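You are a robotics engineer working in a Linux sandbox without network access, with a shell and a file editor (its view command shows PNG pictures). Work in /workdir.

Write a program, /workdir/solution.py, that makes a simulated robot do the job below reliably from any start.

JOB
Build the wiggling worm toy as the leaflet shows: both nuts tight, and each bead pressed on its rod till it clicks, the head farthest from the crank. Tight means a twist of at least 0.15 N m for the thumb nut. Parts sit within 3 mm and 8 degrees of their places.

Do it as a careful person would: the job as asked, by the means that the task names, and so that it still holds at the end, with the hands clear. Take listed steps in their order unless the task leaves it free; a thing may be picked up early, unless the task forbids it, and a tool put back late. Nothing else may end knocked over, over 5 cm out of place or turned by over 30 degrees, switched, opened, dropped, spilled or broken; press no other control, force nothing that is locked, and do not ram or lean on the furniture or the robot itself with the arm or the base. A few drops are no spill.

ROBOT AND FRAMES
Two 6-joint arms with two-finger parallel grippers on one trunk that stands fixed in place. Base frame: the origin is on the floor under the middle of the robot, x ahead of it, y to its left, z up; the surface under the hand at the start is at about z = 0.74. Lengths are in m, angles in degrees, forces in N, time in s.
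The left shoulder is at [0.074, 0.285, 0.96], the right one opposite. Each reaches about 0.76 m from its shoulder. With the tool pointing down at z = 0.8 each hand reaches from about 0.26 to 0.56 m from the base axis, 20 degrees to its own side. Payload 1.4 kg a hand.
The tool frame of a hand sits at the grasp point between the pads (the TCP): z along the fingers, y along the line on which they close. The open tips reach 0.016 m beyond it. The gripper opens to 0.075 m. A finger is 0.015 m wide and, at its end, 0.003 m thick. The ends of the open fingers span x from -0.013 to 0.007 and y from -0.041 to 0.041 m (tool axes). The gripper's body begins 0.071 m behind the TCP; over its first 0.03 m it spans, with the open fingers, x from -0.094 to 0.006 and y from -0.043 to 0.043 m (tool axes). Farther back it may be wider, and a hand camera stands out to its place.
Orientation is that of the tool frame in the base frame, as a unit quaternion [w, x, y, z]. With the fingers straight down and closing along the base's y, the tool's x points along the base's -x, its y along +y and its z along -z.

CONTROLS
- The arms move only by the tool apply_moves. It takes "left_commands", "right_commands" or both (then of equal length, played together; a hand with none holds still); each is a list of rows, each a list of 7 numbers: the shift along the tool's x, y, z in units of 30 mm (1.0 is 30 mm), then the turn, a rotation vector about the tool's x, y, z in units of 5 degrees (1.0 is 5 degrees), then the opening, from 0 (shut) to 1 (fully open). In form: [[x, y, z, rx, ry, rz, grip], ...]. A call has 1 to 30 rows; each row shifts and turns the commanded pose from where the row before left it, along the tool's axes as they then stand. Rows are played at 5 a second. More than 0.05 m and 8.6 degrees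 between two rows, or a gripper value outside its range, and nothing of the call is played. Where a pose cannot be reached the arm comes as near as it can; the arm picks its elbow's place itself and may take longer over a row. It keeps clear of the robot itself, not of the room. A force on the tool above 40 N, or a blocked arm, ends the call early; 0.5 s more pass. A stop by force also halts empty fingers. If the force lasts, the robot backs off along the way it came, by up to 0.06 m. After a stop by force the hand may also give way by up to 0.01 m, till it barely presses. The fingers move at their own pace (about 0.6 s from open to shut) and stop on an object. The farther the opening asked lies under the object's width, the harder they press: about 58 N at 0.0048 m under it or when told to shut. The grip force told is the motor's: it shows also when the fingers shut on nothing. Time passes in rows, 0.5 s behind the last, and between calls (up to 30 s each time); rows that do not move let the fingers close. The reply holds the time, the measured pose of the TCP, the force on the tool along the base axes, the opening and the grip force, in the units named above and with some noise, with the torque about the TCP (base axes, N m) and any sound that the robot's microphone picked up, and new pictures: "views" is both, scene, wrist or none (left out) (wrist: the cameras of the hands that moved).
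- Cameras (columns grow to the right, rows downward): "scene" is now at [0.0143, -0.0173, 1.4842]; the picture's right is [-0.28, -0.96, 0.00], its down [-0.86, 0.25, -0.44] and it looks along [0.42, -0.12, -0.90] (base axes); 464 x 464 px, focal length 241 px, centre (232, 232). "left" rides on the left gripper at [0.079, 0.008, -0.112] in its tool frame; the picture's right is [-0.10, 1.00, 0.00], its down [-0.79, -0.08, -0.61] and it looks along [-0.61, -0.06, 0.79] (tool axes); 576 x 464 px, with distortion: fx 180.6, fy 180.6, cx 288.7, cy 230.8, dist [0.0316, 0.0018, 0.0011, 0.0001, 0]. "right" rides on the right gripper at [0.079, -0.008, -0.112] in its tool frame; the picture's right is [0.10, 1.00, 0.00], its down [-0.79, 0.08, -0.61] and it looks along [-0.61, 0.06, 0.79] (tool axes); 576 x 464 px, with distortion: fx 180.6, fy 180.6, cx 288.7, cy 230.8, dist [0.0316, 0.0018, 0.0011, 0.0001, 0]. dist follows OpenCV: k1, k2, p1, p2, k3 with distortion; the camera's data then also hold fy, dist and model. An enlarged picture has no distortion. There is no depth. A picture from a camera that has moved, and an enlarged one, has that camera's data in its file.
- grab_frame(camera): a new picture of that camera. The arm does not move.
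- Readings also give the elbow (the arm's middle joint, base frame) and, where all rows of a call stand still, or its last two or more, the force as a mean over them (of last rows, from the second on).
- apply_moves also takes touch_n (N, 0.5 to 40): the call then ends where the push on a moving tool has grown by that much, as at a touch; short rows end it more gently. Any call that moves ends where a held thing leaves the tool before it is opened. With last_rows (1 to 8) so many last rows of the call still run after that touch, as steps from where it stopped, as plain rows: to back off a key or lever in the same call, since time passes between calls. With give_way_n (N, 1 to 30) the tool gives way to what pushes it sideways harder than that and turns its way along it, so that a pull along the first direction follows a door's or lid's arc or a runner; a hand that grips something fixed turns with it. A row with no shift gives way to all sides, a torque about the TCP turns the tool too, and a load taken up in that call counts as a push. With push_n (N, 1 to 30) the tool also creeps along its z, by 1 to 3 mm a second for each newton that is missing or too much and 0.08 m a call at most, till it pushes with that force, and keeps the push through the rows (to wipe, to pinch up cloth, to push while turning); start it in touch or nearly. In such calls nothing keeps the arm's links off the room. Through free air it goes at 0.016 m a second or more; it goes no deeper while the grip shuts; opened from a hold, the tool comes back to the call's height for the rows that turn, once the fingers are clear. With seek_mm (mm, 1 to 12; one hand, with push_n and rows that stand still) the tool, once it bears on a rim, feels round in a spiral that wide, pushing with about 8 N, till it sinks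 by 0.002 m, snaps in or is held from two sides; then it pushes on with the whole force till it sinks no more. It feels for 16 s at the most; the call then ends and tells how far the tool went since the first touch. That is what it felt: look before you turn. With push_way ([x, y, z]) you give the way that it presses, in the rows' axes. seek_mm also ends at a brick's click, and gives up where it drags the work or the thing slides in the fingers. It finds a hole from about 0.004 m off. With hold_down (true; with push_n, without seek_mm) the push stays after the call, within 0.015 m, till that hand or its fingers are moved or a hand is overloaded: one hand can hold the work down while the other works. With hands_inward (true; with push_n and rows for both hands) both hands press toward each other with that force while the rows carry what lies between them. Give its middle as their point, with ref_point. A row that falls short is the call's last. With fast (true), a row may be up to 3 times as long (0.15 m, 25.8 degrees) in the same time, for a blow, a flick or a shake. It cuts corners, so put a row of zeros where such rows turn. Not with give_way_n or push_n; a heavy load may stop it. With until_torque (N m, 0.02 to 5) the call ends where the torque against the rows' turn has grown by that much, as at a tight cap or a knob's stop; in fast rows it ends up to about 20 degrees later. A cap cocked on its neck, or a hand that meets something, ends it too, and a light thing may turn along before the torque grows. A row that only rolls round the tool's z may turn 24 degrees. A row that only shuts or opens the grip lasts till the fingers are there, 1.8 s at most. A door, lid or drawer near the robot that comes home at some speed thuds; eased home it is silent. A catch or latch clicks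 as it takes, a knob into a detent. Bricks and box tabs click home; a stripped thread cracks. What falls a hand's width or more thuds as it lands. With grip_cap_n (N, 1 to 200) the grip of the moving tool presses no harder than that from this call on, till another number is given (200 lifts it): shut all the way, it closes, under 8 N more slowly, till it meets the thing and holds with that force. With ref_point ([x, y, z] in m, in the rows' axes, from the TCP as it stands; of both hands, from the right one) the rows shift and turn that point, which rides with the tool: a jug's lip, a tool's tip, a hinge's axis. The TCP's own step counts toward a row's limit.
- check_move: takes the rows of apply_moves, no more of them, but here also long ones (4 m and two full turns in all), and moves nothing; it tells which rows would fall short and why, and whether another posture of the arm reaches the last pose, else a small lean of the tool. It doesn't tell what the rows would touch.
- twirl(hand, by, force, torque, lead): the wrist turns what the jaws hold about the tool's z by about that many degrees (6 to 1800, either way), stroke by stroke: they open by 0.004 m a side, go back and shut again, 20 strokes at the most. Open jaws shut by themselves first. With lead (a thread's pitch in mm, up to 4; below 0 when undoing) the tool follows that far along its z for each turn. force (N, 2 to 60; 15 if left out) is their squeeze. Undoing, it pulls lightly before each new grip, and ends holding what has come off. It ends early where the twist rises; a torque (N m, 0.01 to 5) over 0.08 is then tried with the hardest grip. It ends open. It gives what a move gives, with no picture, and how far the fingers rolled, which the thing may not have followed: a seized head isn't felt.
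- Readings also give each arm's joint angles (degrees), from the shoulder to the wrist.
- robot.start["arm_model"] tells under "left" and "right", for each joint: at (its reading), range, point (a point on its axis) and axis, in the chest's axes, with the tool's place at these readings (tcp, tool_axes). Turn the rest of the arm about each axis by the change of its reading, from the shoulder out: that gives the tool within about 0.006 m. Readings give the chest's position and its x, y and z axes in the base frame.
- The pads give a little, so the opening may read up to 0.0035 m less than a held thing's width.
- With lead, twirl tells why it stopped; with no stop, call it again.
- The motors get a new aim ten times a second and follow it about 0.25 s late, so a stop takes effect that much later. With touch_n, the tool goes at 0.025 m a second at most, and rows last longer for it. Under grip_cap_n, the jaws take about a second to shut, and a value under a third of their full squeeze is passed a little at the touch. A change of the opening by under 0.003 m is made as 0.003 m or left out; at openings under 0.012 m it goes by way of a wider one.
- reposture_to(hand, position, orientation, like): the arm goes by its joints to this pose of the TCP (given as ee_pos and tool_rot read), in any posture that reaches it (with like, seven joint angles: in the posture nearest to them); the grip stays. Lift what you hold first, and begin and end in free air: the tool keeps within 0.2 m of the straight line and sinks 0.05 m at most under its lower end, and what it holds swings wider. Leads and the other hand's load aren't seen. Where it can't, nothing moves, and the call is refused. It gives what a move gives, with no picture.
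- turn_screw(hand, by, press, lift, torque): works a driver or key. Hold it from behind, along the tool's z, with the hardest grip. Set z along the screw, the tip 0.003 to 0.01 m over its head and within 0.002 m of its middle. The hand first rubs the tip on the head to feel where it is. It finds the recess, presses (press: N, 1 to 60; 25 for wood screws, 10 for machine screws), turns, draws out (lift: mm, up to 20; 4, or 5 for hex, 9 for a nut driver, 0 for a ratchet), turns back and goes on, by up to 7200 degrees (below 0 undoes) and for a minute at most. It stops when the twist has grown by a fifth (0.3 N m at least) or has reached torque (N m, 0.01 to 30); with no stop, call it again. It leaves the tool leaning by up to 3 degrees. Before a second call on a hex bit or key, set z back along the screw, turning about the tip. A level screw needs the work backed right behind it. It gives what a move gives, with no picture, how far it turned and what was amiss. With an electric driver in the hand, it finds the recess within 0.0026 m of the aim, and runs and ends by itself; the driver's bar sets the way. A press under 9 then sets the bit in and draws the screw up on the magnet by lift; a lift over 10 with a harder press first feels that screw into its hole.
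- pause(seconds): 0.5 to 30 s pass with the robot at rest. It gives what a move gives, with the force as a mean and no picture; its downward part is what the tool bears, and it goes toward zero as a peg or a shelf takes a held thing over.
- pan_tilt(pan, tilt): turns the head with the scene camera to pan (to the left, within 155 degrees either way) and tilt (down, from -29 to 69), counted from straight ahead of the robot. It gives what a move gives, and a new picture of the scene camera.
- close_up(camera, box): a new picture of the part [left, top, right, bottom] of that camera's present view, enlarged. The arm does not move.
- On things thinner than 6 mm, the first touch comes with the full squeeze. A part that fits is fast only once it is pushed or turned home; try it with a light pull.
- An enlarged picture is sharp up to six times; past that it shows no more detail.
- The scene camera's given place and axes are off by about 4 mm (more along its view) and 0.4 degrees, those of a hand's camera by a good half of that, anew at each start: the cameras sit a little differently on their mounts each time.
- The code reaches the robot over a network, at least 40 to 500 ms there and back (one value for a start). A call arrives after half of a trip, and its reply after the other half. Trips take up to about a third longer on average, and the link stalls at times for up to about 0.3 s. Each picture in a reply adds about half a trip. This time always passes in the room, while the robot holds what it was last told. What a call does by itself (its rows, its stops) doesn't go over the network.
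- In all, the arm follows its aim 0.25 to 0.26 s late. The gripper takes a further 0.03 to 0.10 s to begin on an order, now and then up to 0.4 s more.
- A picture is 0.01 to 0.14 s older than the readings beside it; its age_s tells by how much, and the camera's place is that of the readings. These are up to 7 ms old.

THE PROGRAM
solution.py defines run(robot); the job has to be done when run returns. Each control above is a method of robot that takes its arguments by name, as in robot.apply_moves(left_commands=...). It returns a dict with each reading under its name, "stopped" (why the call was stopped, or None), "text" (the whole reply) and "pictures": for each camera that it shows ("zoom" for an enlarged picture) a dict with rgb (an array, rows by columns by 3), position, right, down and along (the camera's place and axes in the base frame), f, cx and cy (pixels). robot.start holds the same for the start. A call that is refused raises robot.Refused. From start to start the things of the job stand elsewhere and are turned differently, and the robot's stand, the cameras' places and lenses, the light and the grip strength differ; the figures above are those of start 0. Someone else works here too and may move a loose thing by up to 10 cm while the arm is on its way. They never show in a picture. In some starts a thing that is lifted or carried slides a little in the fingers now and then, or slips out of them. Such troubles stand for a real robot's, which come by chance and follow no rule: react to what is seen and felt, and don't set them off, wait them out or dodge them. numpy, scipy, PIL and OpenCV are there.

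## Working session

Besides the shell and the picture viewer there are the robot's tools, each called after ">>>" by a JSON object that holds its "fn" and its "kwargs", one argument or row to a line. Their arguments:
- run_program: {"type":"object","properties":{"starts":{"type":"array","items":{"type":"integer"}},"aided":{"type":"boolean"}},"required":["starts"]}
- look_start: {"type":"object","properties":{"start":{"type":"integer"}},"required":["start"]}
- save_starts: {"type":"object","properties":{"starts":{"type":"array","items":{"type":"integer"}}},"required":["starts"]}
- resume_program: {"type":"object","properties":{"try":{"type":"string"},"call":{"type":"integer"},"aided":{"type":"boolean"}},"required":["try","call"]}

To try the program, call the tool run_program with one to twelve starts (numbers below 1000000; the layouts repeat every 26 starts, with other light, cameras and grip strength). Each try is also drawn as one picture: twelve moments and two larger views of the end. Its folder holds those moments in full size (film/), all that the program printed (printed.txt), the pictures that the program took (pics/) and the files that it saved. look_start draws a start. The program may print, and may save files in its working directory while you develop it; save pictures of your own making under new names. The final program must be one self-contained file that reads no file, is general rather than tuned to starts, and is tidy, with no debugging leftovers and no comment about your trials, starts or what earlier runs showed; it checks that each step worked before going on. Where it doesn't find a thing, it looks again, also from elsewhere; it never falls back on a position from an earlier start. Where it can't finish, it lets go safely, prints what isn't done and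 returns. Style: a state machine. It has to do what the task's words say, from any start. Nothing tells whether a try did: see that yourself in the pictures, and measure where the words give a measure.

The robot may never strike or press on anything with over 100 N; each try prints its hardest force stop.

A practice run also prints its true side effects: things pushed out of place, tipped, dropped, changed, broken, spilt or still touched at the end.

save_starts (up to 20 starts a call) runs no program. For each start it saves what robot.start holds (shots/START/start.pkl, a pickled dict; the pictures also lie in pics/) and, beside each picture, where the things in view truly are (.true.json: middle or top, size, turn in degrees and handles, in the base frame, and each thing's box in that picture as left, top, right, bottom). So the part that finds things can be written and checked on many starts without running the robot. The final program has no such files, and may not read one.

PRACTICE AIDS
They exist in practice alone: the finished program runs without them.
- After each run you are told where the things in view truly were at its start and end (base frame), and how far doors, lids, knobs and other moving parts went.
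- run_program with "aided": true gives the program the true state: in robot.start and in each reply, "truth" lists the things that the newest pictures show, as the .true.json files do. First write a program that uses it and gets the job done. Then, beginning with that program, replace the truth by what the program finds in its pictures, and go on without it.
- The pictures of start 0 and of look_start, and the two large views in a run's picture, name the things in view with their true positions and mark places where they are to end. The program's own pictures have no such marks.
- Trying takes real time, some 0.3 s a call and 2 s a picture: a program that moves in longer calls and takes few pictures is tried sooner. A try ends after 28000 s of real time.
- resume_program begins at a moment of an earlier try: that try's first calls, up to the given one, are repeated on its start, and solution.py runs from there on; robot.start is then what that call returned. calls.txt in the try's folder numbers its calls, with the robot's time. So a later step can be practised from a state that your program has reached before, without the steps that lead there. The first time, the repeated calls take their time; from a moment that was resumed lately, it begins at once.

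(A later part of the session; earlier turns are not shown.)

```bash
cd /workdir && cat src/find.py src/plan.py
```

```text
# ---------------------------------------------------------------- finding things
ROUGH = mm(6, 4, 3, 2, 1.2, 0.7, 0.5)
FINE = mm(2.5, 1.5, 0.8, 0.4)


def blobs(mask, least):
    """Middles (pixels) of a mask's patches of at least so many pixels."""
    _, _, stats, middles = cv2.connectedComponentsWithStats(mask.astype(np.uint8))
    return middles[1:][stats[1:, cv2.CC_STAT_AREA] >= least]


def mat_region(view):
    """Mask of all that lies within the mat's outline."""
    mask = grow(shrink(view.mat_mask(), 1), 5).astype(np.uint8)
    contours = cv2.findContours(mask, cv2.RETR_EXTERNAL, cv2.CHAIN_APPROX_SIMPLE)[0]
    region = np.zeros_like(mask)
    if contours:
        cv2.fillConvexPoly(region, cv2.convexHull(max(contours, key=cv2.contourArea)), 1)
    return region > 0


def rough_toy(view):
    """The toy's pose from its row of orange cams and its red crank, or None."""
    region = mat_region(view)
    cams = view.on_level(blobs(shrink(COLOURS["cam"](view) & region, 1), 20), MAT_Z + 0.046)
    if len(cams) < 8:
        return None
    near = [np.sort(np.linalg.norm(cams - c, axis=1))[1] < 0.04 for c in cams]
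    cams = cams[near, :2]
    if len(cams) < 7:
        return None
    middle = vec(*cams.mean(0), MAT_Z)
    along = np.r_[np.linalg.svd(cams - cams.mean(0))[2][0], 0]
    red = view.on_level(blobs(COLOURS["nut"](view) & region, 15), MAT_Z + 0.062)
    if not len(red):
        return None
    along *= min((1, -1), key=lambda s: np.linalg.norm((red - middle + 0.18 * s * along)[:, :2], axis=1).min())
    return Pose(np.c_[np.cross(along, EZ), along, EZ], middle)


def find_mat(views, near):
    """A crossing of the mat's grid close to a point, with the grid's direction."""
    points, ways = [], []
    for view in views:
        uv, n, _ = grid_points(view)
        points.append(view.on_level(uv, MAT_Z))
        ways.append(view.on_level(uv + n[:, ::-1] * (1, -1), MAT_Z) - points[-1])
    points, ways = np.vstack(points) - near, np.vstack(ways)
    yaw = np.degrees(np.angle(np.exp(4j * np.arctan2(ways[:, 1], ways[:, 0])).sum())) / 4

    def waves(a):
        return np.exp(2j * np.pi * (points @ turn(EZ, a))[:, :2] / GRID).sum(0)

    yaw = max(yaw + np.arange(-3, 3, 0.05), key=lambda a: np.abs(waves(a)).sum())
    return Pose(turn(EZ, yaw), near) @ Pose(None, np.r_[np.angle(waves(yaw)) * GRID / (2 * np.pi), 0])


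class Bench:
    """What is known of the work: the toy, the site where it first stood on the mat, and the parts."""

    def __init__(self, site):
        self.site, self.toy, self.phase, self.parts = site, site, 0.0, []

    def room(self, *without):
        boxes = [(self.toy, *box) for box in TOY_BOXES + STUDS]
        boxes += [(self.site, *box) for box in (RACK, HOLDER, MAT, TABLE)] + [(self.site @ LEAFLET[0], *LEAFLET[1:])]
        return Room(boxes, [part for part in self.parts if part not in without])

    def fitted(self, kind, place):
        return next((part for part in self.parts if (part.kind, part.place) == (kind, place)), None)

    def loose(self, kind):
        return [part for part in self.parts if part.kind == kind and part.place is None]

    def home(self, kind, place):
        """Where a part belongs, and how far above that it first meets what takes it."""
        if kind in BEADS:
            top = self.fitted("rod", place).pose @ (ROD_HALF * EZ)
            return Pose(self.toy.R, top - BEAD_SEAT * EZ), BEAD_FLAT + BEAD_SEAT
        if kind == "rod":
            x, y, z = cam_middles(self.phase)[place]
            z += np.sqrt(CAM_R ** 2 - max(abs(x) - 0.003, 0) ** 2)
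            point, entry = vec(0, y, z + ROD_HALF), BAR_TOP - z
        elif kind == "nut":
            point, entry = vec(0, STUD_Y[place], BAR_TOP + NUT_HALF), STUD_TOP - BAR_TOP
        elif kind == "bar":
            point, entry = (BAR_TOP - BAR_HALF[2]) * EZ, STUD_TOP - POSTS[0][1][2]
        else:
            point, entry = CARD_HOME, SLOTS[0][1][2] - CARD_HOME[2]
        return self.toy @ Pose(None, point), entry

    def floor_under(self, point, inset=0.0):
        """Height of the mat or the table under a point."""
        p = (self.site.inv() @ point)[..., :2]
        return np.where(np.all((p > MAT[0][:2] + inset) & (p < MAT[1][:2] - inset), -1), MAT_Z, TABLE_Z)

    def in_sight(self, view, points, kind=None, toy=None):
        """Which points neither the kit's large pieces, other than a kind of part, nor the robot hide in a view."""
        screens = [(toy or self.toy, TOY_BOXES), (self.site, [RACK, HOLDER, MAT]), (self.site @ LEAFLET[0], [LEAFLET[1:]])]
        screens += [(part.pose, [SCREENS[part.kind]]) for part in self.parts if part.kind in SCREENS.keys() - {kind}]
        seen = view.sample(view.project(points), view.blocked) < 0.5
        for pose, boxes in screens:
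            back = pose.inv()
            seen &= ~behind(back @ points, back @ view.pose.p, boxes)
        return seen

    def fit(self, views, kind, pose, reaches, shift=0.004, tilt=4.0, axes=np.eye(3)):
        """Pose of a part near a guess, which is good to shift (m) and tilt (degrees) along each of the axes."""
        sigma = np.r_[np.broadcast_to(shift, 3), np.radians(np.broadcast_to(tilt, 3))]
        free = np.eye(6)[:, (sigma > 0) & (np.arange(6) < (3 if kind in BEADS else 6))]

        def at(x):
            return Pose(rot(axes @ free[3:] @ x) @ pose.R, pose.p + axes @ free[:3] @ x)

        def shape(x, view):
            now = at(x)
            rows, seen = OUTLINES[kind](now.inv() @ view.pose.p)
            return placed(now, rows), seen

        def sight(x, view, points):
            return self.in_sight(view, points, kind, at(x) if kind == "frame" else None)

        fit = Fit(views, shape, np.zeros(free.shape[1]), sigma @ free, reaches, COLOURS.get(kind), sight)
        fit.pose = at(fit.x)
        return fit

    def move_toy(self, pose):
        shift, self.toy = pose @ self.toy.inv(), pose
        for part in self.parts:
            if part.place is not None:
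                part.pose = shift @ part.pose

    def track_toy(self, views):
        """Follows the toy, which is light and slides: by its bar once that is on, else by its frame."""
        bar = self.fitted("bar", 0)
        kind, pose = ("bar", bar.pose) if bar else ("frame", self.toy)

        def fit_from(guess, reaches):
            return self.fit(views, kind, guess, reaches, mm(4, 4, 0), (0, 0, 1.5))

        fit = fit_from(pose, FINE)
        if fit.share < 0.55:
            guesses = [pose @ Pose(turn(EZ, yaw), mm(x, y, 0)) for x, y, yaw in
                       ((0, 0, 0), (8, 0, 0), (-8, 0, 0), (0, 8, 0), (0, -8, 0), (0, 0, 3), (0, 0, -3))]
            other = max((fit_from(guess, np.r_[ROUGH[:3], FINE]) for guess in guesses), key=lambda f: f.share)
            fit = other if other.share > fit.share + 0.05 else fit
        log("   toy", kind, (pose.inv() @ fit.pose).p[:2] * 1e3, np.degrees(rotvec(pose.R.T @ fit.pose.R)[2]), fit.share, fit.count)  # DEV
        dbg("toy", views, fit, toy=self.toy, pose=fit.pose)  # DEV
        if fit.share > 0.4 and fit.count > 40:
            self.move_toy(fit.pose @ pose.inv() @ self.toy)
            return True
        return False

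    def round_spots(self, view, kind, near=None, radius=0.0):
        """Places where something round of the kind's size and colour seems to lie, best first."""
        size, height = (NUT_R, NUT_HALF) if kind == "nut" else (BEAD_R, BEAD_FLAT)
        x, y = np.meshgrid(np.arange(-0.23, 0.32, 0.003), np.arange(-0.56, 0.45, 0.003))
        X = self.site @ np.c_[x.ravel(), y.ravel(), np.zeros(x.size)]
        if near is not None:
            X = X[np.linalg.norm((X - near)[:, :2], axis=1) < radius]
        X[:, 2] = self.floor_under(X) + height
        mask = COLOURS[kind](view).astype(np.float32)
        X = X[view.inside(view.project(X), 5) & (view.scale(X) * size > 7)]
        X = X[view.sample(view.project(X), cv2.blur(mask, (15, 15))) > 0.4]
        X = X[self.in_sight(view, X + 0.004 * EZ)]
        u = np.cross(X - view.pose.p, view.pose.R[:, 1])
        v = np.cross(X - view.pose.p, u)
        u, v = (size * a / np.linalg.norm(a, axis=1, keepdims=True) for a in (u, v))
        a = np.arange(16)[:, None] * np.pi / 8
        uv = view.project(X)
        spokes = (view.project(X + u) - uv)[:, None] * np.cos(a) + (view.project(X + v) - uv)[:, None] * np.sin(a)
        core, inner, outer = (uv[:, None] + k * spokes for k in (0.45, 0.78, 1.22))
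        fill = (view.sample(core, mask).mean(1) + view.sample(inner, mask).mean(1)) / 2
        step = np.linalg.norm(np.sqrt(view.sample(inner) + 4) - np.sqrt(view.sample(outer) + 4), axis=2)
        rim = np.minimum(step / 1.6, 1).mean(1)
        spots = []
        for i in np.argsort(-(fill + rim - 0.5 * view.sample(outer, mask).mean(1))):
            if fill[i] > 0.68 and rim[i] > 0.7 and all(norm(X[i] - s) > 0.018 for s in spots):
                spots.append(X[i])
        return spots[:10]

    def resting_tilts(self, point, reach, tilt):
        """Ways for a flat part to lie at a point: level, or leaning over an edge of the mat."""
        p = self.site.inv() @ point
        ways = [np.eye(3)]
        for out, gap in ((-EX, p[0] - MAT[0][0]), (-EY, p[1] - MAT[0][1]), (EY, MAT[1][1] - p[1])):
            if abs(gap) < reach:
                ways.append(turn(np.cross(EZ, self.site.R @ out), tilt))
        return ways

    def find_round(self, views, kind, near=None, radius=0.0):
        """Fits of the loose nuts, or beads of a kind, that the views show."""
        found = []
        for view in views:
            for spot in self.round_spots(view, kind, near, radius):
                if any(norm(spot - f.pose.p) < 0.02 for f in found):
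                    continue
                guesses = [Pose(None, spot)]
                if kind == "nut":
                    edgewise = view.on_level(view.project(spot), MAT_Z + 0.0035)
                    guesses += [Pose(R, edgewise) for R in self.resting_tilts(spot, 0.02, 32)[1:]]
                fit = max((self.fit(views, kind, g, ROUGH[1:], mm(5, 5, 2), (5, 5, 15)) for g in guesses),
                          key=lambda f: f.share)
                if fit.share > 0.6 and fit.count > 35 and all(norm(fit.pose.p - f.pose.p) > 0.02 for f in found):
                    found.append(fit)
        return found

    def find_bar(self, views):
        """Fits of the loose guide bar, found by its row of holes."""
        holes = []
        for view in views:
            size = 2 * int(0.008 * view.scale(self.site.p)) + 1
            around = cv2.morphologyEx(view.val, cv2.MORPH_CLOSE, np.ones((size, size), np.uint8))
            brown = (COLOURS["bar"](view) & (view.val > 0.6 * around)).astype(np.float32)
            for X in view.on_level(blobs(view.val < 0.55 * around, size ** 2 / 14), MAT_Z + 2 * BAR_HALF[2]):
                rim = view.project(ring(X, EZ, 0.009, 16)[:, :3])
                if view.inside(rim).all() and view.sample(rim, brown).mean() > 0.9:
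                    if all(norm(X - h) > 0.008 for h in holes):
                        holes.append(X)
        pattern, best = np.array(ROD_Y + list(STUD_Y)), (6.5, None)
        for a, b in itertools.combinations(holes, 2):
            for y in pattern if norm(b - a) > 0.11 else ():
                gaps = np.linalg.norm((a + np.outer(pattern - y, unit(b - a)))[:, None] - np.array(holes), axis=2)
                score = tukey(gaps.min(1), 0.008).sum()
                best = max(best, (score, (a - y * unit(b - a), unit(b - a))), key=lambda c: c[0])
        if best[1] is None:
            return []
        top, along = best[1]
        along *= np.sign(along @ self.site.R[:, 1])
        level = np.c_[np.cross(along, EZ), along, EZ]
        guesses = []
        for R in self.resting_tilts(top, 0.025, 22):
            for drop in (0, 0.004, 0.009):
                p = views[0].on_level(views[0].project(top), top[2] - drop)
                guesses.append(Pose(R @ level, p - BAR_HALF[2] * R[:, 2]))
        fit = max((self.fit(views, "bar", g, ROUGH[2:]) for g in guesses), key=lambda f: f.share)
        return [fit] if fit.share > 0.5 else []


# ---------------------------------------------------------------- choosing a grip
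Grips = collections.namedtuple("Grips", "tools in_hand width costs")
Plan = collections.namedtuple("Plan", "arm tool in_hand width goal cost")
ROUND = [turn(EZ, a) for a in range(0, 360, 15)]
LIFT = 0.032
STAND_OFF = {"card": 0.012, "bar": 0.012, "nut": 0.012, "rod": 0.012, **{kind: 0.022 for kind in BEADS}}


def holds(part):
    """Where a part may be pinched, in its own axes: thickness, and a list of (point, closing line, cost)."""
    up = part.pose.R[2]
    if part.kind == "card":
        return 0.003, [(vec(0, k * TOOTH, 0.026), s * EX, 0.4 * abs(k)) for k in range(-2, 3) for s in (1, -1)]
    if part.kind == "bar":
        way = EX if abs(up[2]) > abs(up[0]) else EZ
        return 2 * BAR_HALF @ way, [(0.015 * k * EY, s * way, 0.5 * abs(k)) for k in range(-2, 3) for s in (1, -1)]
    if part.kind == "nut":
        return 0.025, [(0 * EZ, R[:, 0], 0.0) for R in ROUND[1::2]]
    if part.kind == "rod" and abs(up[2]) > 0.9:
        return 2 * ROD_R, [(0.025 * np.sign(up[2]) * EZ, R[:, 0], 0.0) for R in ROUND]
    if part.kind == "rod":
        return 2 * ROD_R, [(z * EZ, s * unit(np.cross(up, EZ)), 0.0) for z in mm(20, -20) for s in (1, -1)]
    ways = [(part.pose.R.T @ R @ turn(EY, lean)[:, 0], abs(lean) / 15) for R in ROUND for lean in (0, 10, -10, 20, -20)]
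    return 2 * BEAD_R, [(0 * EZ, way, cost + abs(way[2])) for way, cost in ways if abs(way[2]) < 0.65]


def grips(bench, part):
    """All poses of a hand that take a part; the fingertips stay just off the mat."""
    width, places = holds(part)
    pitches = np.arange(-32, 70, 6)
    pitched = stacked(Pose(turn(EY, -pitch)) @ Pose(None, -PAD) for pitch in pitches)
    leans = {"card": (0, 5, 10, 15, 20, -5, -10, -15, -20), "bar": (0, 6, -6)}.get(part.kind, (0,))
    level, gripped, costs = [], [], []
    for (point, way, cost), lean in itertools.product(places, leans):
        pose = part.pose @ Pose().turned(turn(EY, lean), mm(0, 0, 5))
        y = pose.R @ way
        if abs(y[2]) < 0.6:
            z = unit(y[2] * y - EZ)
            level.append(Pose(np.c_[np.cross(y, z), y, z], pose @ point))
            gripped.append(pose)
            costs.append(cost + abs(lean) / 5)
    i, k = np.indices((len(level), len(pitches))).reshape(2, -1)
    tools = stacked(level)[i] @ pitched[k]
    tips = tools @ [(x, s * (width / 2 + 0.005), z) for x, _, z in FINGER_FACE for s in (1, -1)]
    rise = np.max(bench.floor_under(tips, -0.003) - tips[..., 2] + 0.0015, 1, initial=0)
    tools, keep = tools.shifted(np.outer(rise, EZ)), rise < 0.0065
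    costs = np.array(costs)[i] + ((pitches[k] - 22) / 35) ** 2
    return Grips(tools[keep], (tools.inv() @ stacked(gripped)[i])[keep], width, costs[keep])


def crossed(arm, room, poses, in_hand, width, rise):
    """Efforts of holding a part at each of some poses (columns) in each of some grips (rows)."""
    tools = poses[None] @ in_hand.inv()[:, None]
    return arm.effort(room, Pose(tools.R.reshape(-1, 3, 3), tools.p.reshape(-1, 3)), width, rise).reshape(tools.p.shape[:2])


def best_plan(arms, bench, part, goals, extra, rise):
    """The easiest way to bring a part down on one of some goals, each with an extra cost, or None."""
    room, options, best = bench.room(part), grips(bench, part), None
    for arm in arms:
        taking = options.costs + arm.effort(room, options.tools, options.width + 0.012, LIFT)
        live = np.nonzero(np.isfinite(taking))[0]
        costs = taking[live, None] + extra + crossed(arm, room, goals, options.in_hand[live], options.width + 0.003, rise)
        if costs.min(initial=np.inf) < (best.cost if best else np.inf):
            i, k = np.unravel_index(np.argmin(costs), costs.shape)
            best = Plan(arm, options.tools[live[i]], options.in_hand[live[i]], options.width, goals[k], costs[i, k])
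    return best


def homes(bench, part, place):
    """The poses in which a part is right at its place, and from how far above the hand comes."""
    home, entry = bench.home(part.kind, place)
    spins = ROUND if part.kind in ("nut", "rod", "grey", "blue") else ROUND[:1]
    if part.kind in ("nut", "rod", "bar") and abs(part.pose.R[2, 2]) < 0.6:
        spins = spins + [R @ DOWN for R in spins]
    return home @ stacked(map(Pose, spins)), entry + STAND_OFF[part.kind]


def direct_plan(arms, bench, part, place):
    goals, rise = homes(bench, part, place)
    return best_plan(arms, bench, part, goals, 0.0, rise)
```

```bash
cd /workdir && cat src/arm.py
```

```text
# ---------------------------------------------------------------- an arm
JAWS = 0.075
PAD = mm(0, 0, 9.5)  # middle of the fingertips' pads in the tool's axes
# A finger's edges and the balls that fill it, with y counted from its pad; then the balls of the rest of the hand.
FINGER_BACK = np.array([(6.5, 2.73, 15), (6.5, 7.39, -11), (6.5, 16.23, -32)]) / 1000
FINGER_FACE = np.array([(6.5, 0, 16), (-5, 0.07, 16), (-13, -0.18, 6.6), (-30, 0.87, -11.5)]) / 1000
FINGER_BALLS = np.array([(4.7, 1.3, 14.2, 1.9), (-3.5, 1.3, 14.2, 1.9), (4, 1.8, 7, 2.6), (-3, 1.8, 7, 2.6),
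                         (-10, 1.8, 6, 2.6), (3, 2.7, -2, 3.5), (-7, 2.7, -2, 3.5), (-18, 2.7, -3, 3.5),
                         (2, 3.5, -12, 5), (-11, 3.5, -12, 5), (-26, 3.5, -13, 5), (0, 6, -25, 8), (-18, 6, -25, 8),
                         (-38, 5, -24, 8), (-3, 9, -43, 12), (-26, 9, -43, 12), (-52, 6, -37, 12), (-76, 4, -45, 13),
                         (-8, 6, -63, 15), (-42, 6, -63, 15), (-76, 4, -63, 15)]) / 1000
HAND_BALLS = np.array([(x, y, -90, 27) for x in (-16, -44, -72) for y in (-21, 21)]
                      + [(-44, 0, -125, 38), (-44, 0, -166, 42), (25, 0, -125, 16), (55, 0, -125, 16),
                         (86, -8, -121, 24), (86, 8, -121, 24)]) / 1000


def finger_outline(width):
    rows = [edge(a, b, n) for line, counts in ((FINGER_BACK, (12, 12)), (FINGER_FACE, (5, 6, 12)))
            for a, b, n in zip(line, line[1:], counts)] + [edge(mm(6.5, 0.5, 16), mm(6.5, 2.1, 16), 4)]
    rows = np.vstack(rows) + np.r_[width / 2 * EY, 0, 0, 0]
    return np.vstack([rows, rows * (1, -1, 1, 1, -1, 1)])


def hand_balls(width):
    finger = FINGER_BALLS + (0, width / 2, 0, 0)
    return np.vstack([finger, finger * (1, -1, 1, 1), HAND_BALLS])


def eased(n):
    return 0.5 - 0.5 * np.cos(np.pi * np.arange(1, n + 1) / n)


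class Slipped(Exception):
    """The held part has left the fingers."""


class Hindered(Exception):
    """A step can't go on as planned."""


class Arm:
    """An arm, moved by where its hand truly is. The motors' readings are off by joint offsets, by sag under
    the arm's weight and by play; a Kalman filter learns these from what the hand's camera sees of the mat."""
    LAG = vec(0.15, 0.27, 0.19, 0.16, 0.18, 0.2)  # degrees by which friction makes each joint trail its aim
    PLAY = vec(0.12, 0.1, 0.1, 0.15, 0.15, 0.2)
    PRIOR = np.r_[PLAY, [3.0] * 6, 0.2, 0.2, 1.0, 1.0, 0.008, 0.008, 0.002]
    STIFFNESS = vec(80, 80, 80, 10, 10, 10)
    MASSES = (1.47, 0.98, 0.47, 0.4, 0.6)

    def __init__(self, robot, side):
        self.robot, self.side = robot, side
        self.chain, self.camera = Chain(side), Camera(robot, side)
        self.errors, self.doubt = np.zeros(len(self.PRIOR)), np.diag(self.PRIOR ** 2)
        self.read(robot.start)
        self.aim, self.lag, self.strive, self.opening = self.chain.pose(self.q), np.zeros(6), np.zeros(6), JAWS
        self.told_mount = self.mount = self.aim.inv() @ self.camera.first.told
        self.mat, self.fixes, self.fixed_at = None, 0, self.q
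        self.held, self.in_hand, self.sounds = None, None, ""
        self.rest = Pose(tool_axes(-15 * self.chain.sign, 20), (0.28, -0.36 * self.chain.sign, 1.10))

    # ---- where the hand is
    def read(self, reply):
        w, x, y, z = reply[self.side + "_tool_rot"]
        self.q = self.chain.solve(Pose(Rotation.from_quat([x, y, z, w]).as_matrix(), reply[self.side + "_ee_pos"]))[0]
        self.force = vec(*reply.get(self.side + "_mean force", reply[self.side + "_wrist_force"]))
        self.moment = vec(*reply[self.side + "_moment"])
        self.width = reply[self.side + "_gripper_width"]
        self.reply = reply

    def error_terms(self, q):
        """How the filter's angle errors add to the joint angles in a posture."""
        points, axes, tool = self.chain.joints(q)
        middles = np.vstack([(points[1:5] + points[2:6]) / 2, tool @ mm(-44, 0, -90)])
        levers = (middles[None] - points[:, None]) * np.triu(np.ones((6, 6)))[:, 1:, None]
        moment = np.tensordot(levers, self.MASSES, (1, 0))
        torque = 9.81 * (axes[:, 1] * moment[:, 0] - axes[:, 0] * moment[:, 1])
        return np.hstack([np.eye(6), np.eye(6), np.diag(torque)[:, 1:5]])

    def true_pose(self, q):
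        return self.chain.pose(q + self.error_terms(q) @ self.errors[:-3]).shifted(self.errors[-3:])

    def angles(self, T):
        """The readings at which the hand truly has a pose."""
        q = true = self.chain.solve(T.shifted(-self.errors[-3:]))[0]
        for _ in range(2):
            q = true - self.error_terms(q) @ self.errors[:-3]
        return q

    @property
    def tool(self):
        return self.true_pose(self.q)

    @property
    def load(self):
        """Pose of the held part."""
        return self.tool @ self.in_hand

    def picture(self, way, focal):
        view = self.camera.view(way, focal)
        self.q = self.chain.solve(view.told @ self.told_mount.inv())[0]
        view.pose = self.mount
        finger = np.vstack([FINGER_BACK, FINGER_FACE, mm(6.5, 0, -60), mm(6.5, 22, -60), mm(-70, 0, -40)])
        for piece in ((0, 1, 3, 4, 5), (1, 2, 5, 6, 7, 8, 9)):
            for s in (1, -1):
                view.block((finger[list(piece)] + self.width / 2 * EY) * (1, s, 1))
        view.pose = self.tool @ self.mount
        return view

    def zoom(self, point, size):
        """An enlarged picture that shows about size (m) round a point."""
        way = (self.tool @ self.mount).inv() @ point
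        return self.picture(way, self.camera.first.h * max(way[2], 0.05) / size)

    def look(self):
        """A wide picture, with which the hand's pose is corrected if it shows enough of the mat."""
        view = self.picture(vec(0, -0.52, 1), 320)
        fade = np.r_[[0.7 * np.exp(-norm(self.q - self.fixed_at) / 20)] * 6, np.ones(len(self.PRIOR) - 6)]
        self.errors, self.fixed_at = self.errors * fade, self.q
        self.doubt = self.doubt * np.outer(fade, fade) + np.diag((1 - fade ** 2) * self.PRIOR ** 2)
        guess = self.tool @ self.mount
        found = fit_grid([view], self.mat, guess, *((0.02, 8.0) if self.fixes < 3 else (0.008, 3.0)))
        view.located = found is not None and (self.fixes < 3 or guess.gap(found[0])[0] < 0.015)
        if view.located:
            pose, info = found
            points, axes, _ = self.chain.joints(self.q)
            J = np.radians(np.vstack([np.cross(axes, guess.p - points).T, axes.T]))
            H = np.c_[J @ self.error_terms(self.q), np.eye(6, 3)]
            noise = 1.5 * np.linalg.inv(info) + np.diag([0.00008 ** 2] * 3 + [0.0003 ** 2] * 3)
            gain = self.doubt @ H.T @ np.linalg.inv(H @ self.doubt @ H.T + noise)
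            before = self.tool  # DEV
            self.errors = self.errors + gain @ np.r_[pose.p - guess.p, rotvec(pose.R @ guess.R.T)]
            guess = self.tool @ self.mount
            if self.fixes < 3:
                self.errors = self.errors + gain @ np.r_[pose.p - guess.p, rotvec(pose.R @ guess.R.T)]
            self.doubt = self.doubt - gain @ H @ self.doubt
            self.fixes += 1
            log("   look", self.side, (self.tool.p - before.p) * 1e3, np.degrees(rotvec(self.tool.R @ before.R.T)), vec(*fit_grid.last))  # DEV
        else:  # DEV
            log("   look", self.side, "no grid", found and guess.gap(found[0]))  # DEV
        view.pose = self.tool @ self.mount
        return view

    def find_fingers(self):
        """Corrects the camera's place on the hand by where it sees the fingertips."""
        views = []
        for width in (0.022, 0.06):
            self.grip(width)
            views.append(self.picture(vec(0, 0.07, 1), 650))
            views[-1].pose, views[-1].width = self.told_mount, self.width

        def shape(x, view):
            rows = finger_outline(view.width) + np.r_[x, 0, 0, 0]
            return rows, np.ones(len(rows), bool)

        def dark(view):
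            on = [(0.0065, s * (view.width / 2 + 0.006), z) for s in (-1, 1) for z in mm(-20, -25, -30)]
            return (view.val < 1.35 * np.median(view.sample(view.project(on), view.val)) + 0.03) & (view.sat < 0.33)

        fit = max((Fit(views, shape, y * EY, [0.01] * 3, mm(4, 3, 2, 1, 0.5, 0.3), dark) for y in mm(-4, 0, 4)),
                  key=lambda f: f.share)
        log("fingers", self.side, fit.x * 1e3, fit.share)  # DEV
        if fit.share > 0.5:
            self.mount = self.told_mount.shifted(-fit.x)
        return fit.share > 0.5

    # ---- what the arm can do
    def strain(self, T):
        """How awkward poses are for the arm: 0 at best, infinite where they are out of reach."""
        q, spare = self.chain.solve(T.shifted(-self.errors[-3:]))
        q = q - self.errors[6:12]
        margin = np.minimum(q - self.chain.LOW, self.chain.HIGH - q).min(-1)
        cost = 4 / np.maximum(margin, 2) + ((q[..., 4] - 90) / 70) ** 2 + (q[..., 5] / 130) ** 2
        return np.where((spare > 0.002) & (margin > 2), cost + 0.003 / np.maximum(spare, 0.002), np.inf)

    def clearance(self, room, T, width, load=np.empty((0, 4))):
        """Least gaps between the room and the arm at poses, with balls that it carries (tool axes)."""
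        hand = moved_balls(T, np.vstack([hand_balls(width), load]))
        return room.clearance(np.concatenate([hand, self.chain.forearm(self.chain.solve(T)[0])], 1))

    def effort(self, room, T, width, rise):
        """How awkward and how cramped it is to come down to poses from a rise above them."""
        marks = np.round(np.c_[T.R.reshape(-1, 9) * 200, T.p * 2000] + 0.13) @ np.sqrt(np.arange(12) + np.pi)
        _, first, back = np.unique(marks.round(6), return_index=True, return_inverse=True)
        T = T[first]
        cost, gap = (self.strain(T) + self.strain(T.shifted(rise * EZ))) / 2, np.full(len(first), 0.02)
        for h in (0, 0.003, rise / 2, rise):
            live = np.isfinite(cost) & (gap > 0.002)
            gap[live] = np.minimum(gap[live], self.clearance(room, T[live].shifted(h * EZ), width) + 0.002 * (h == 0))
        return np.where(gap > 0.002, cost + 0.003 / np.maximum(gap, 0.002), np.inf)[back]

    def bulk(self):
        """Balls that fill the arm as it stands."""
        points = self.chain.joints(self.q)[0]
        links = np.vstack([np.linspace(a, b, 8) for a, b in zip(points[1:4], points[2:5])])
        return np.vstack([moved_balls(self.tool, hand_balls(self.width)), np.c_[links, np.full(len(links), 0.045)]])

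    # ---- moving
    def send(self, aims, **options):
        """Plays one row for each aim. Tells whether all were played."""
        for first in range(0, len(aims), 30):
            rows = []
            for aim in aims[first:first + 30]:
                step, self.aim = self.aim.inv() @ aim, aim
                rows.append([*map(float, step.p / 0.03), *map(float, np.degrees(rotvec(step.R)) / 5),
                             float(np.clip(self.opening / JAWS, 0, 1))])
            self.read(self.robot.apply_moves(**{self.side + "_commands": rows}, **options))
            self.sounds += str(self.reply.get("heard", ""))
            stopped = self.reply["stopped"] or "out of reach" in self.reply["text"]
            if stopped:
                self.aim, self.lag, self.strive = self.chain.pose(self.q), np.zeros(6), np.zeros(6)
            if self.held and self.width < 0.6 * THICKNESS[self.held.kind]:
                raise Slipped
            if stopped:
                return False
        return True

    def follow(self, postures, free=True, wait=1, strive=np.zeros(6), **options):
        """Goes through joint angles, each aimed at so that friction brings the joints to rest on them, and
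        by strive beyond. In free air, where the arm comes to rest also tells where the motors' aim is."""
        aims, last, before = [], self.q, self.strive
        for k, q in enumerate(postures):
            self.lag, last = np.clip(self.lag + 1.5 * (q - last), -self.LAG, self.LAG), q
            self.strive = before + (strive - before) * min((k + 1) / min(len(postures), 4), 1)
            start, aim = aims[-1] if aims else self.aim, self.chain.pose(q + self.lag + self.strive)
            n = int(max(vec(*start.gap(aim)) / (0.048, 8.3))) + 1
            aims += [start.towards(aim, (i + 1) / n) for i in range(n)]
        played = self.send(aims + aims[-1:] * wait, **options)
        if played and free:
            seen = self.chain.pose(self.q + self.lag)
            self.aim = self.aim.towards(seen, min(0.45 + self.aim.gap(seen)[0] / 0.008, 1))
        return played

    def move(self, T, speed=0.06, **options):
        """Goes straight to a pose."""
        start = self.tool
        n = int(max(vec(*start.gap(T)) / (0.2 * speed, 4))) + 1
        return self.follow([self.angles(start.towards(T, (k + 1) / n)) for k in range(n)], **options)

    def settle(self, T, within=0.0009, points=(PAD,), tries=4):
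        """Corrects the hand's pose till some points (tool axes) are close to where they belong."""
        for _ in range(tries):
            miss = (self.tool @ points - T @ points) * (1, 1, 0.5)
            if np.linalg.norm(miss, axis=1).max() < within:
                return
            self.move(T)

    def push(self, poses, force, point=PAD, wait=2, **options):
        """Goes through poses, aiming beyond them by as much as the soft joints need to bear down with a
        force at a point (tool axes)."""
        postures = [self.angles(T) for T in poses]
        torque = self.chain.jacobian(postures[-1]).T @ np.r_[-force * EZ, np.cross(poses[-1].R @ point, -force * EZ)]
        return self.follow(postures, False, wait, np.degrees(torque / self.STIFFNESS), **options)

    def route(self, room, T):
        """Joint angles along a clear way to a pose, or None: straight, or by two raised poses on the way."""
        width = self.width if self.held else max(self.width, self.opening)
        load = moved_balls(self.in_hand, self.held.balls()) if self.held else np.empty((0, 4))
        ends, last = stacked([self.tool, T]), self.angles(T)
        at_ends = self.clearance(room, ends, width, load) - 0.0015

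        def raised(share, height):
            low = self.true_pose(self.q + share * (last - self.q))
            high, inward = low.shifted(max(height - low.p[2], 0) * EZ), unit((self.chain.base - low.p) * (1, 1, 0))
            near = (high.shifted(d * inward) for d in np.arange(0, 0.2, 0.005))
            return self.angles(next((pose for pose in near if self.strain(pose) < np.inf), low))

        for rise, shares in itertools.product(np.arange(0, 0.3, 0.025), ((0, 1), (0.25, 1), (0, 0.75), (0.25, 0.75))):
            stops = np.array([self.q] + [raised(share, ends.p[:, 2].min() + rise) for share in shares] + [last])
            dense = np.vstack([np.linspace(a, b, 10) for a, b in zip(stops, stops[1:])])
            poses = [self.chain.pose(q) for q in dense]
            rows = np.cumsum([0] + [max(vec(*a.gap(b)) / (0.024, 5.2)) + 1e-6 for a, b in zip(poses, poses[1:])])

            def along(parts):
                return np.array([np.interp(parts * rows[-1], rows, column) for column in dense.T]).T

            way = stacked(self.true_pose(q) for q in along(np.linspace(0, 1, int(3 * rows[-1]) + 3)))
            need = np.min(at_ends + 0.1 * np.linalg.norm(way.p[:, None] - ends.p, axis=2), 1, initial=0.009)
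            if np.all(self.clearance(room, way, width, load) > need):
                return along(eased(int(rows[-1]) + 3))
        return None

    def travel(self, room, T):
        """Goes to a pose by a clear way."""
        for _ in range(2):
            way = self.route(room, T)
            if way is None:
                log("   NO ROUTE", self.side, self.tool.p, T.p)  # DEV
                break
            if self.follow(way, wait=2) and self.tool.gap(T)[0] < 0.015:
                return
        raise Hindered(f"the {self.side} arm can't get where it has to")

    def grip(self, width, force=200):
        self.opening = width
        self.send([self.aim] * 2, grip_cap_n=force)


class Head:
    """The scene camera. Its pose is corrected by the mat's grid."""

    def __init__(self, robot, arms):
        self.robot, self.arms, self.camera, self.pose = robot, arms, Camera(robot, "scene"), None

    def turn(self, pan, tilt):
        self.pose = View(self.robot.pan_tilt(pan=float(pan), tilt=float(tilt))["pictures"]["scene"]).told

    def zoom(self, point, size):
        way = self.pose.inv() @ point
        return self.place(self.camera.view(way, self.camera.first.h * way[2] / size))

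    def place(self, view):
        """Gives a view the camera's pose and marks what the robot hides in it."""
        view.pose = self.pose
        view.blocked[:] = 0
        view.block([(x, y, TRUNK[0][1][2]) for x in (0, TRUNK[0][1][0]) for y in (-0.44, 0.44)])
        balls = np.vstack([arm.bulk() for arm in self.arms])
        balls = balls[(self.pose.inv() @ balls[:, :3])[:, 2] > 0.1]
        for (u, v), r in zip(view.project(balls[:, :3]), view.scale(balls[:, :3]) * (balls[:, 3] + 0.003)):
            cv2.circle(view.blocked, (int(u), int(v)), int(r), 1.0, -1)
        return view
```

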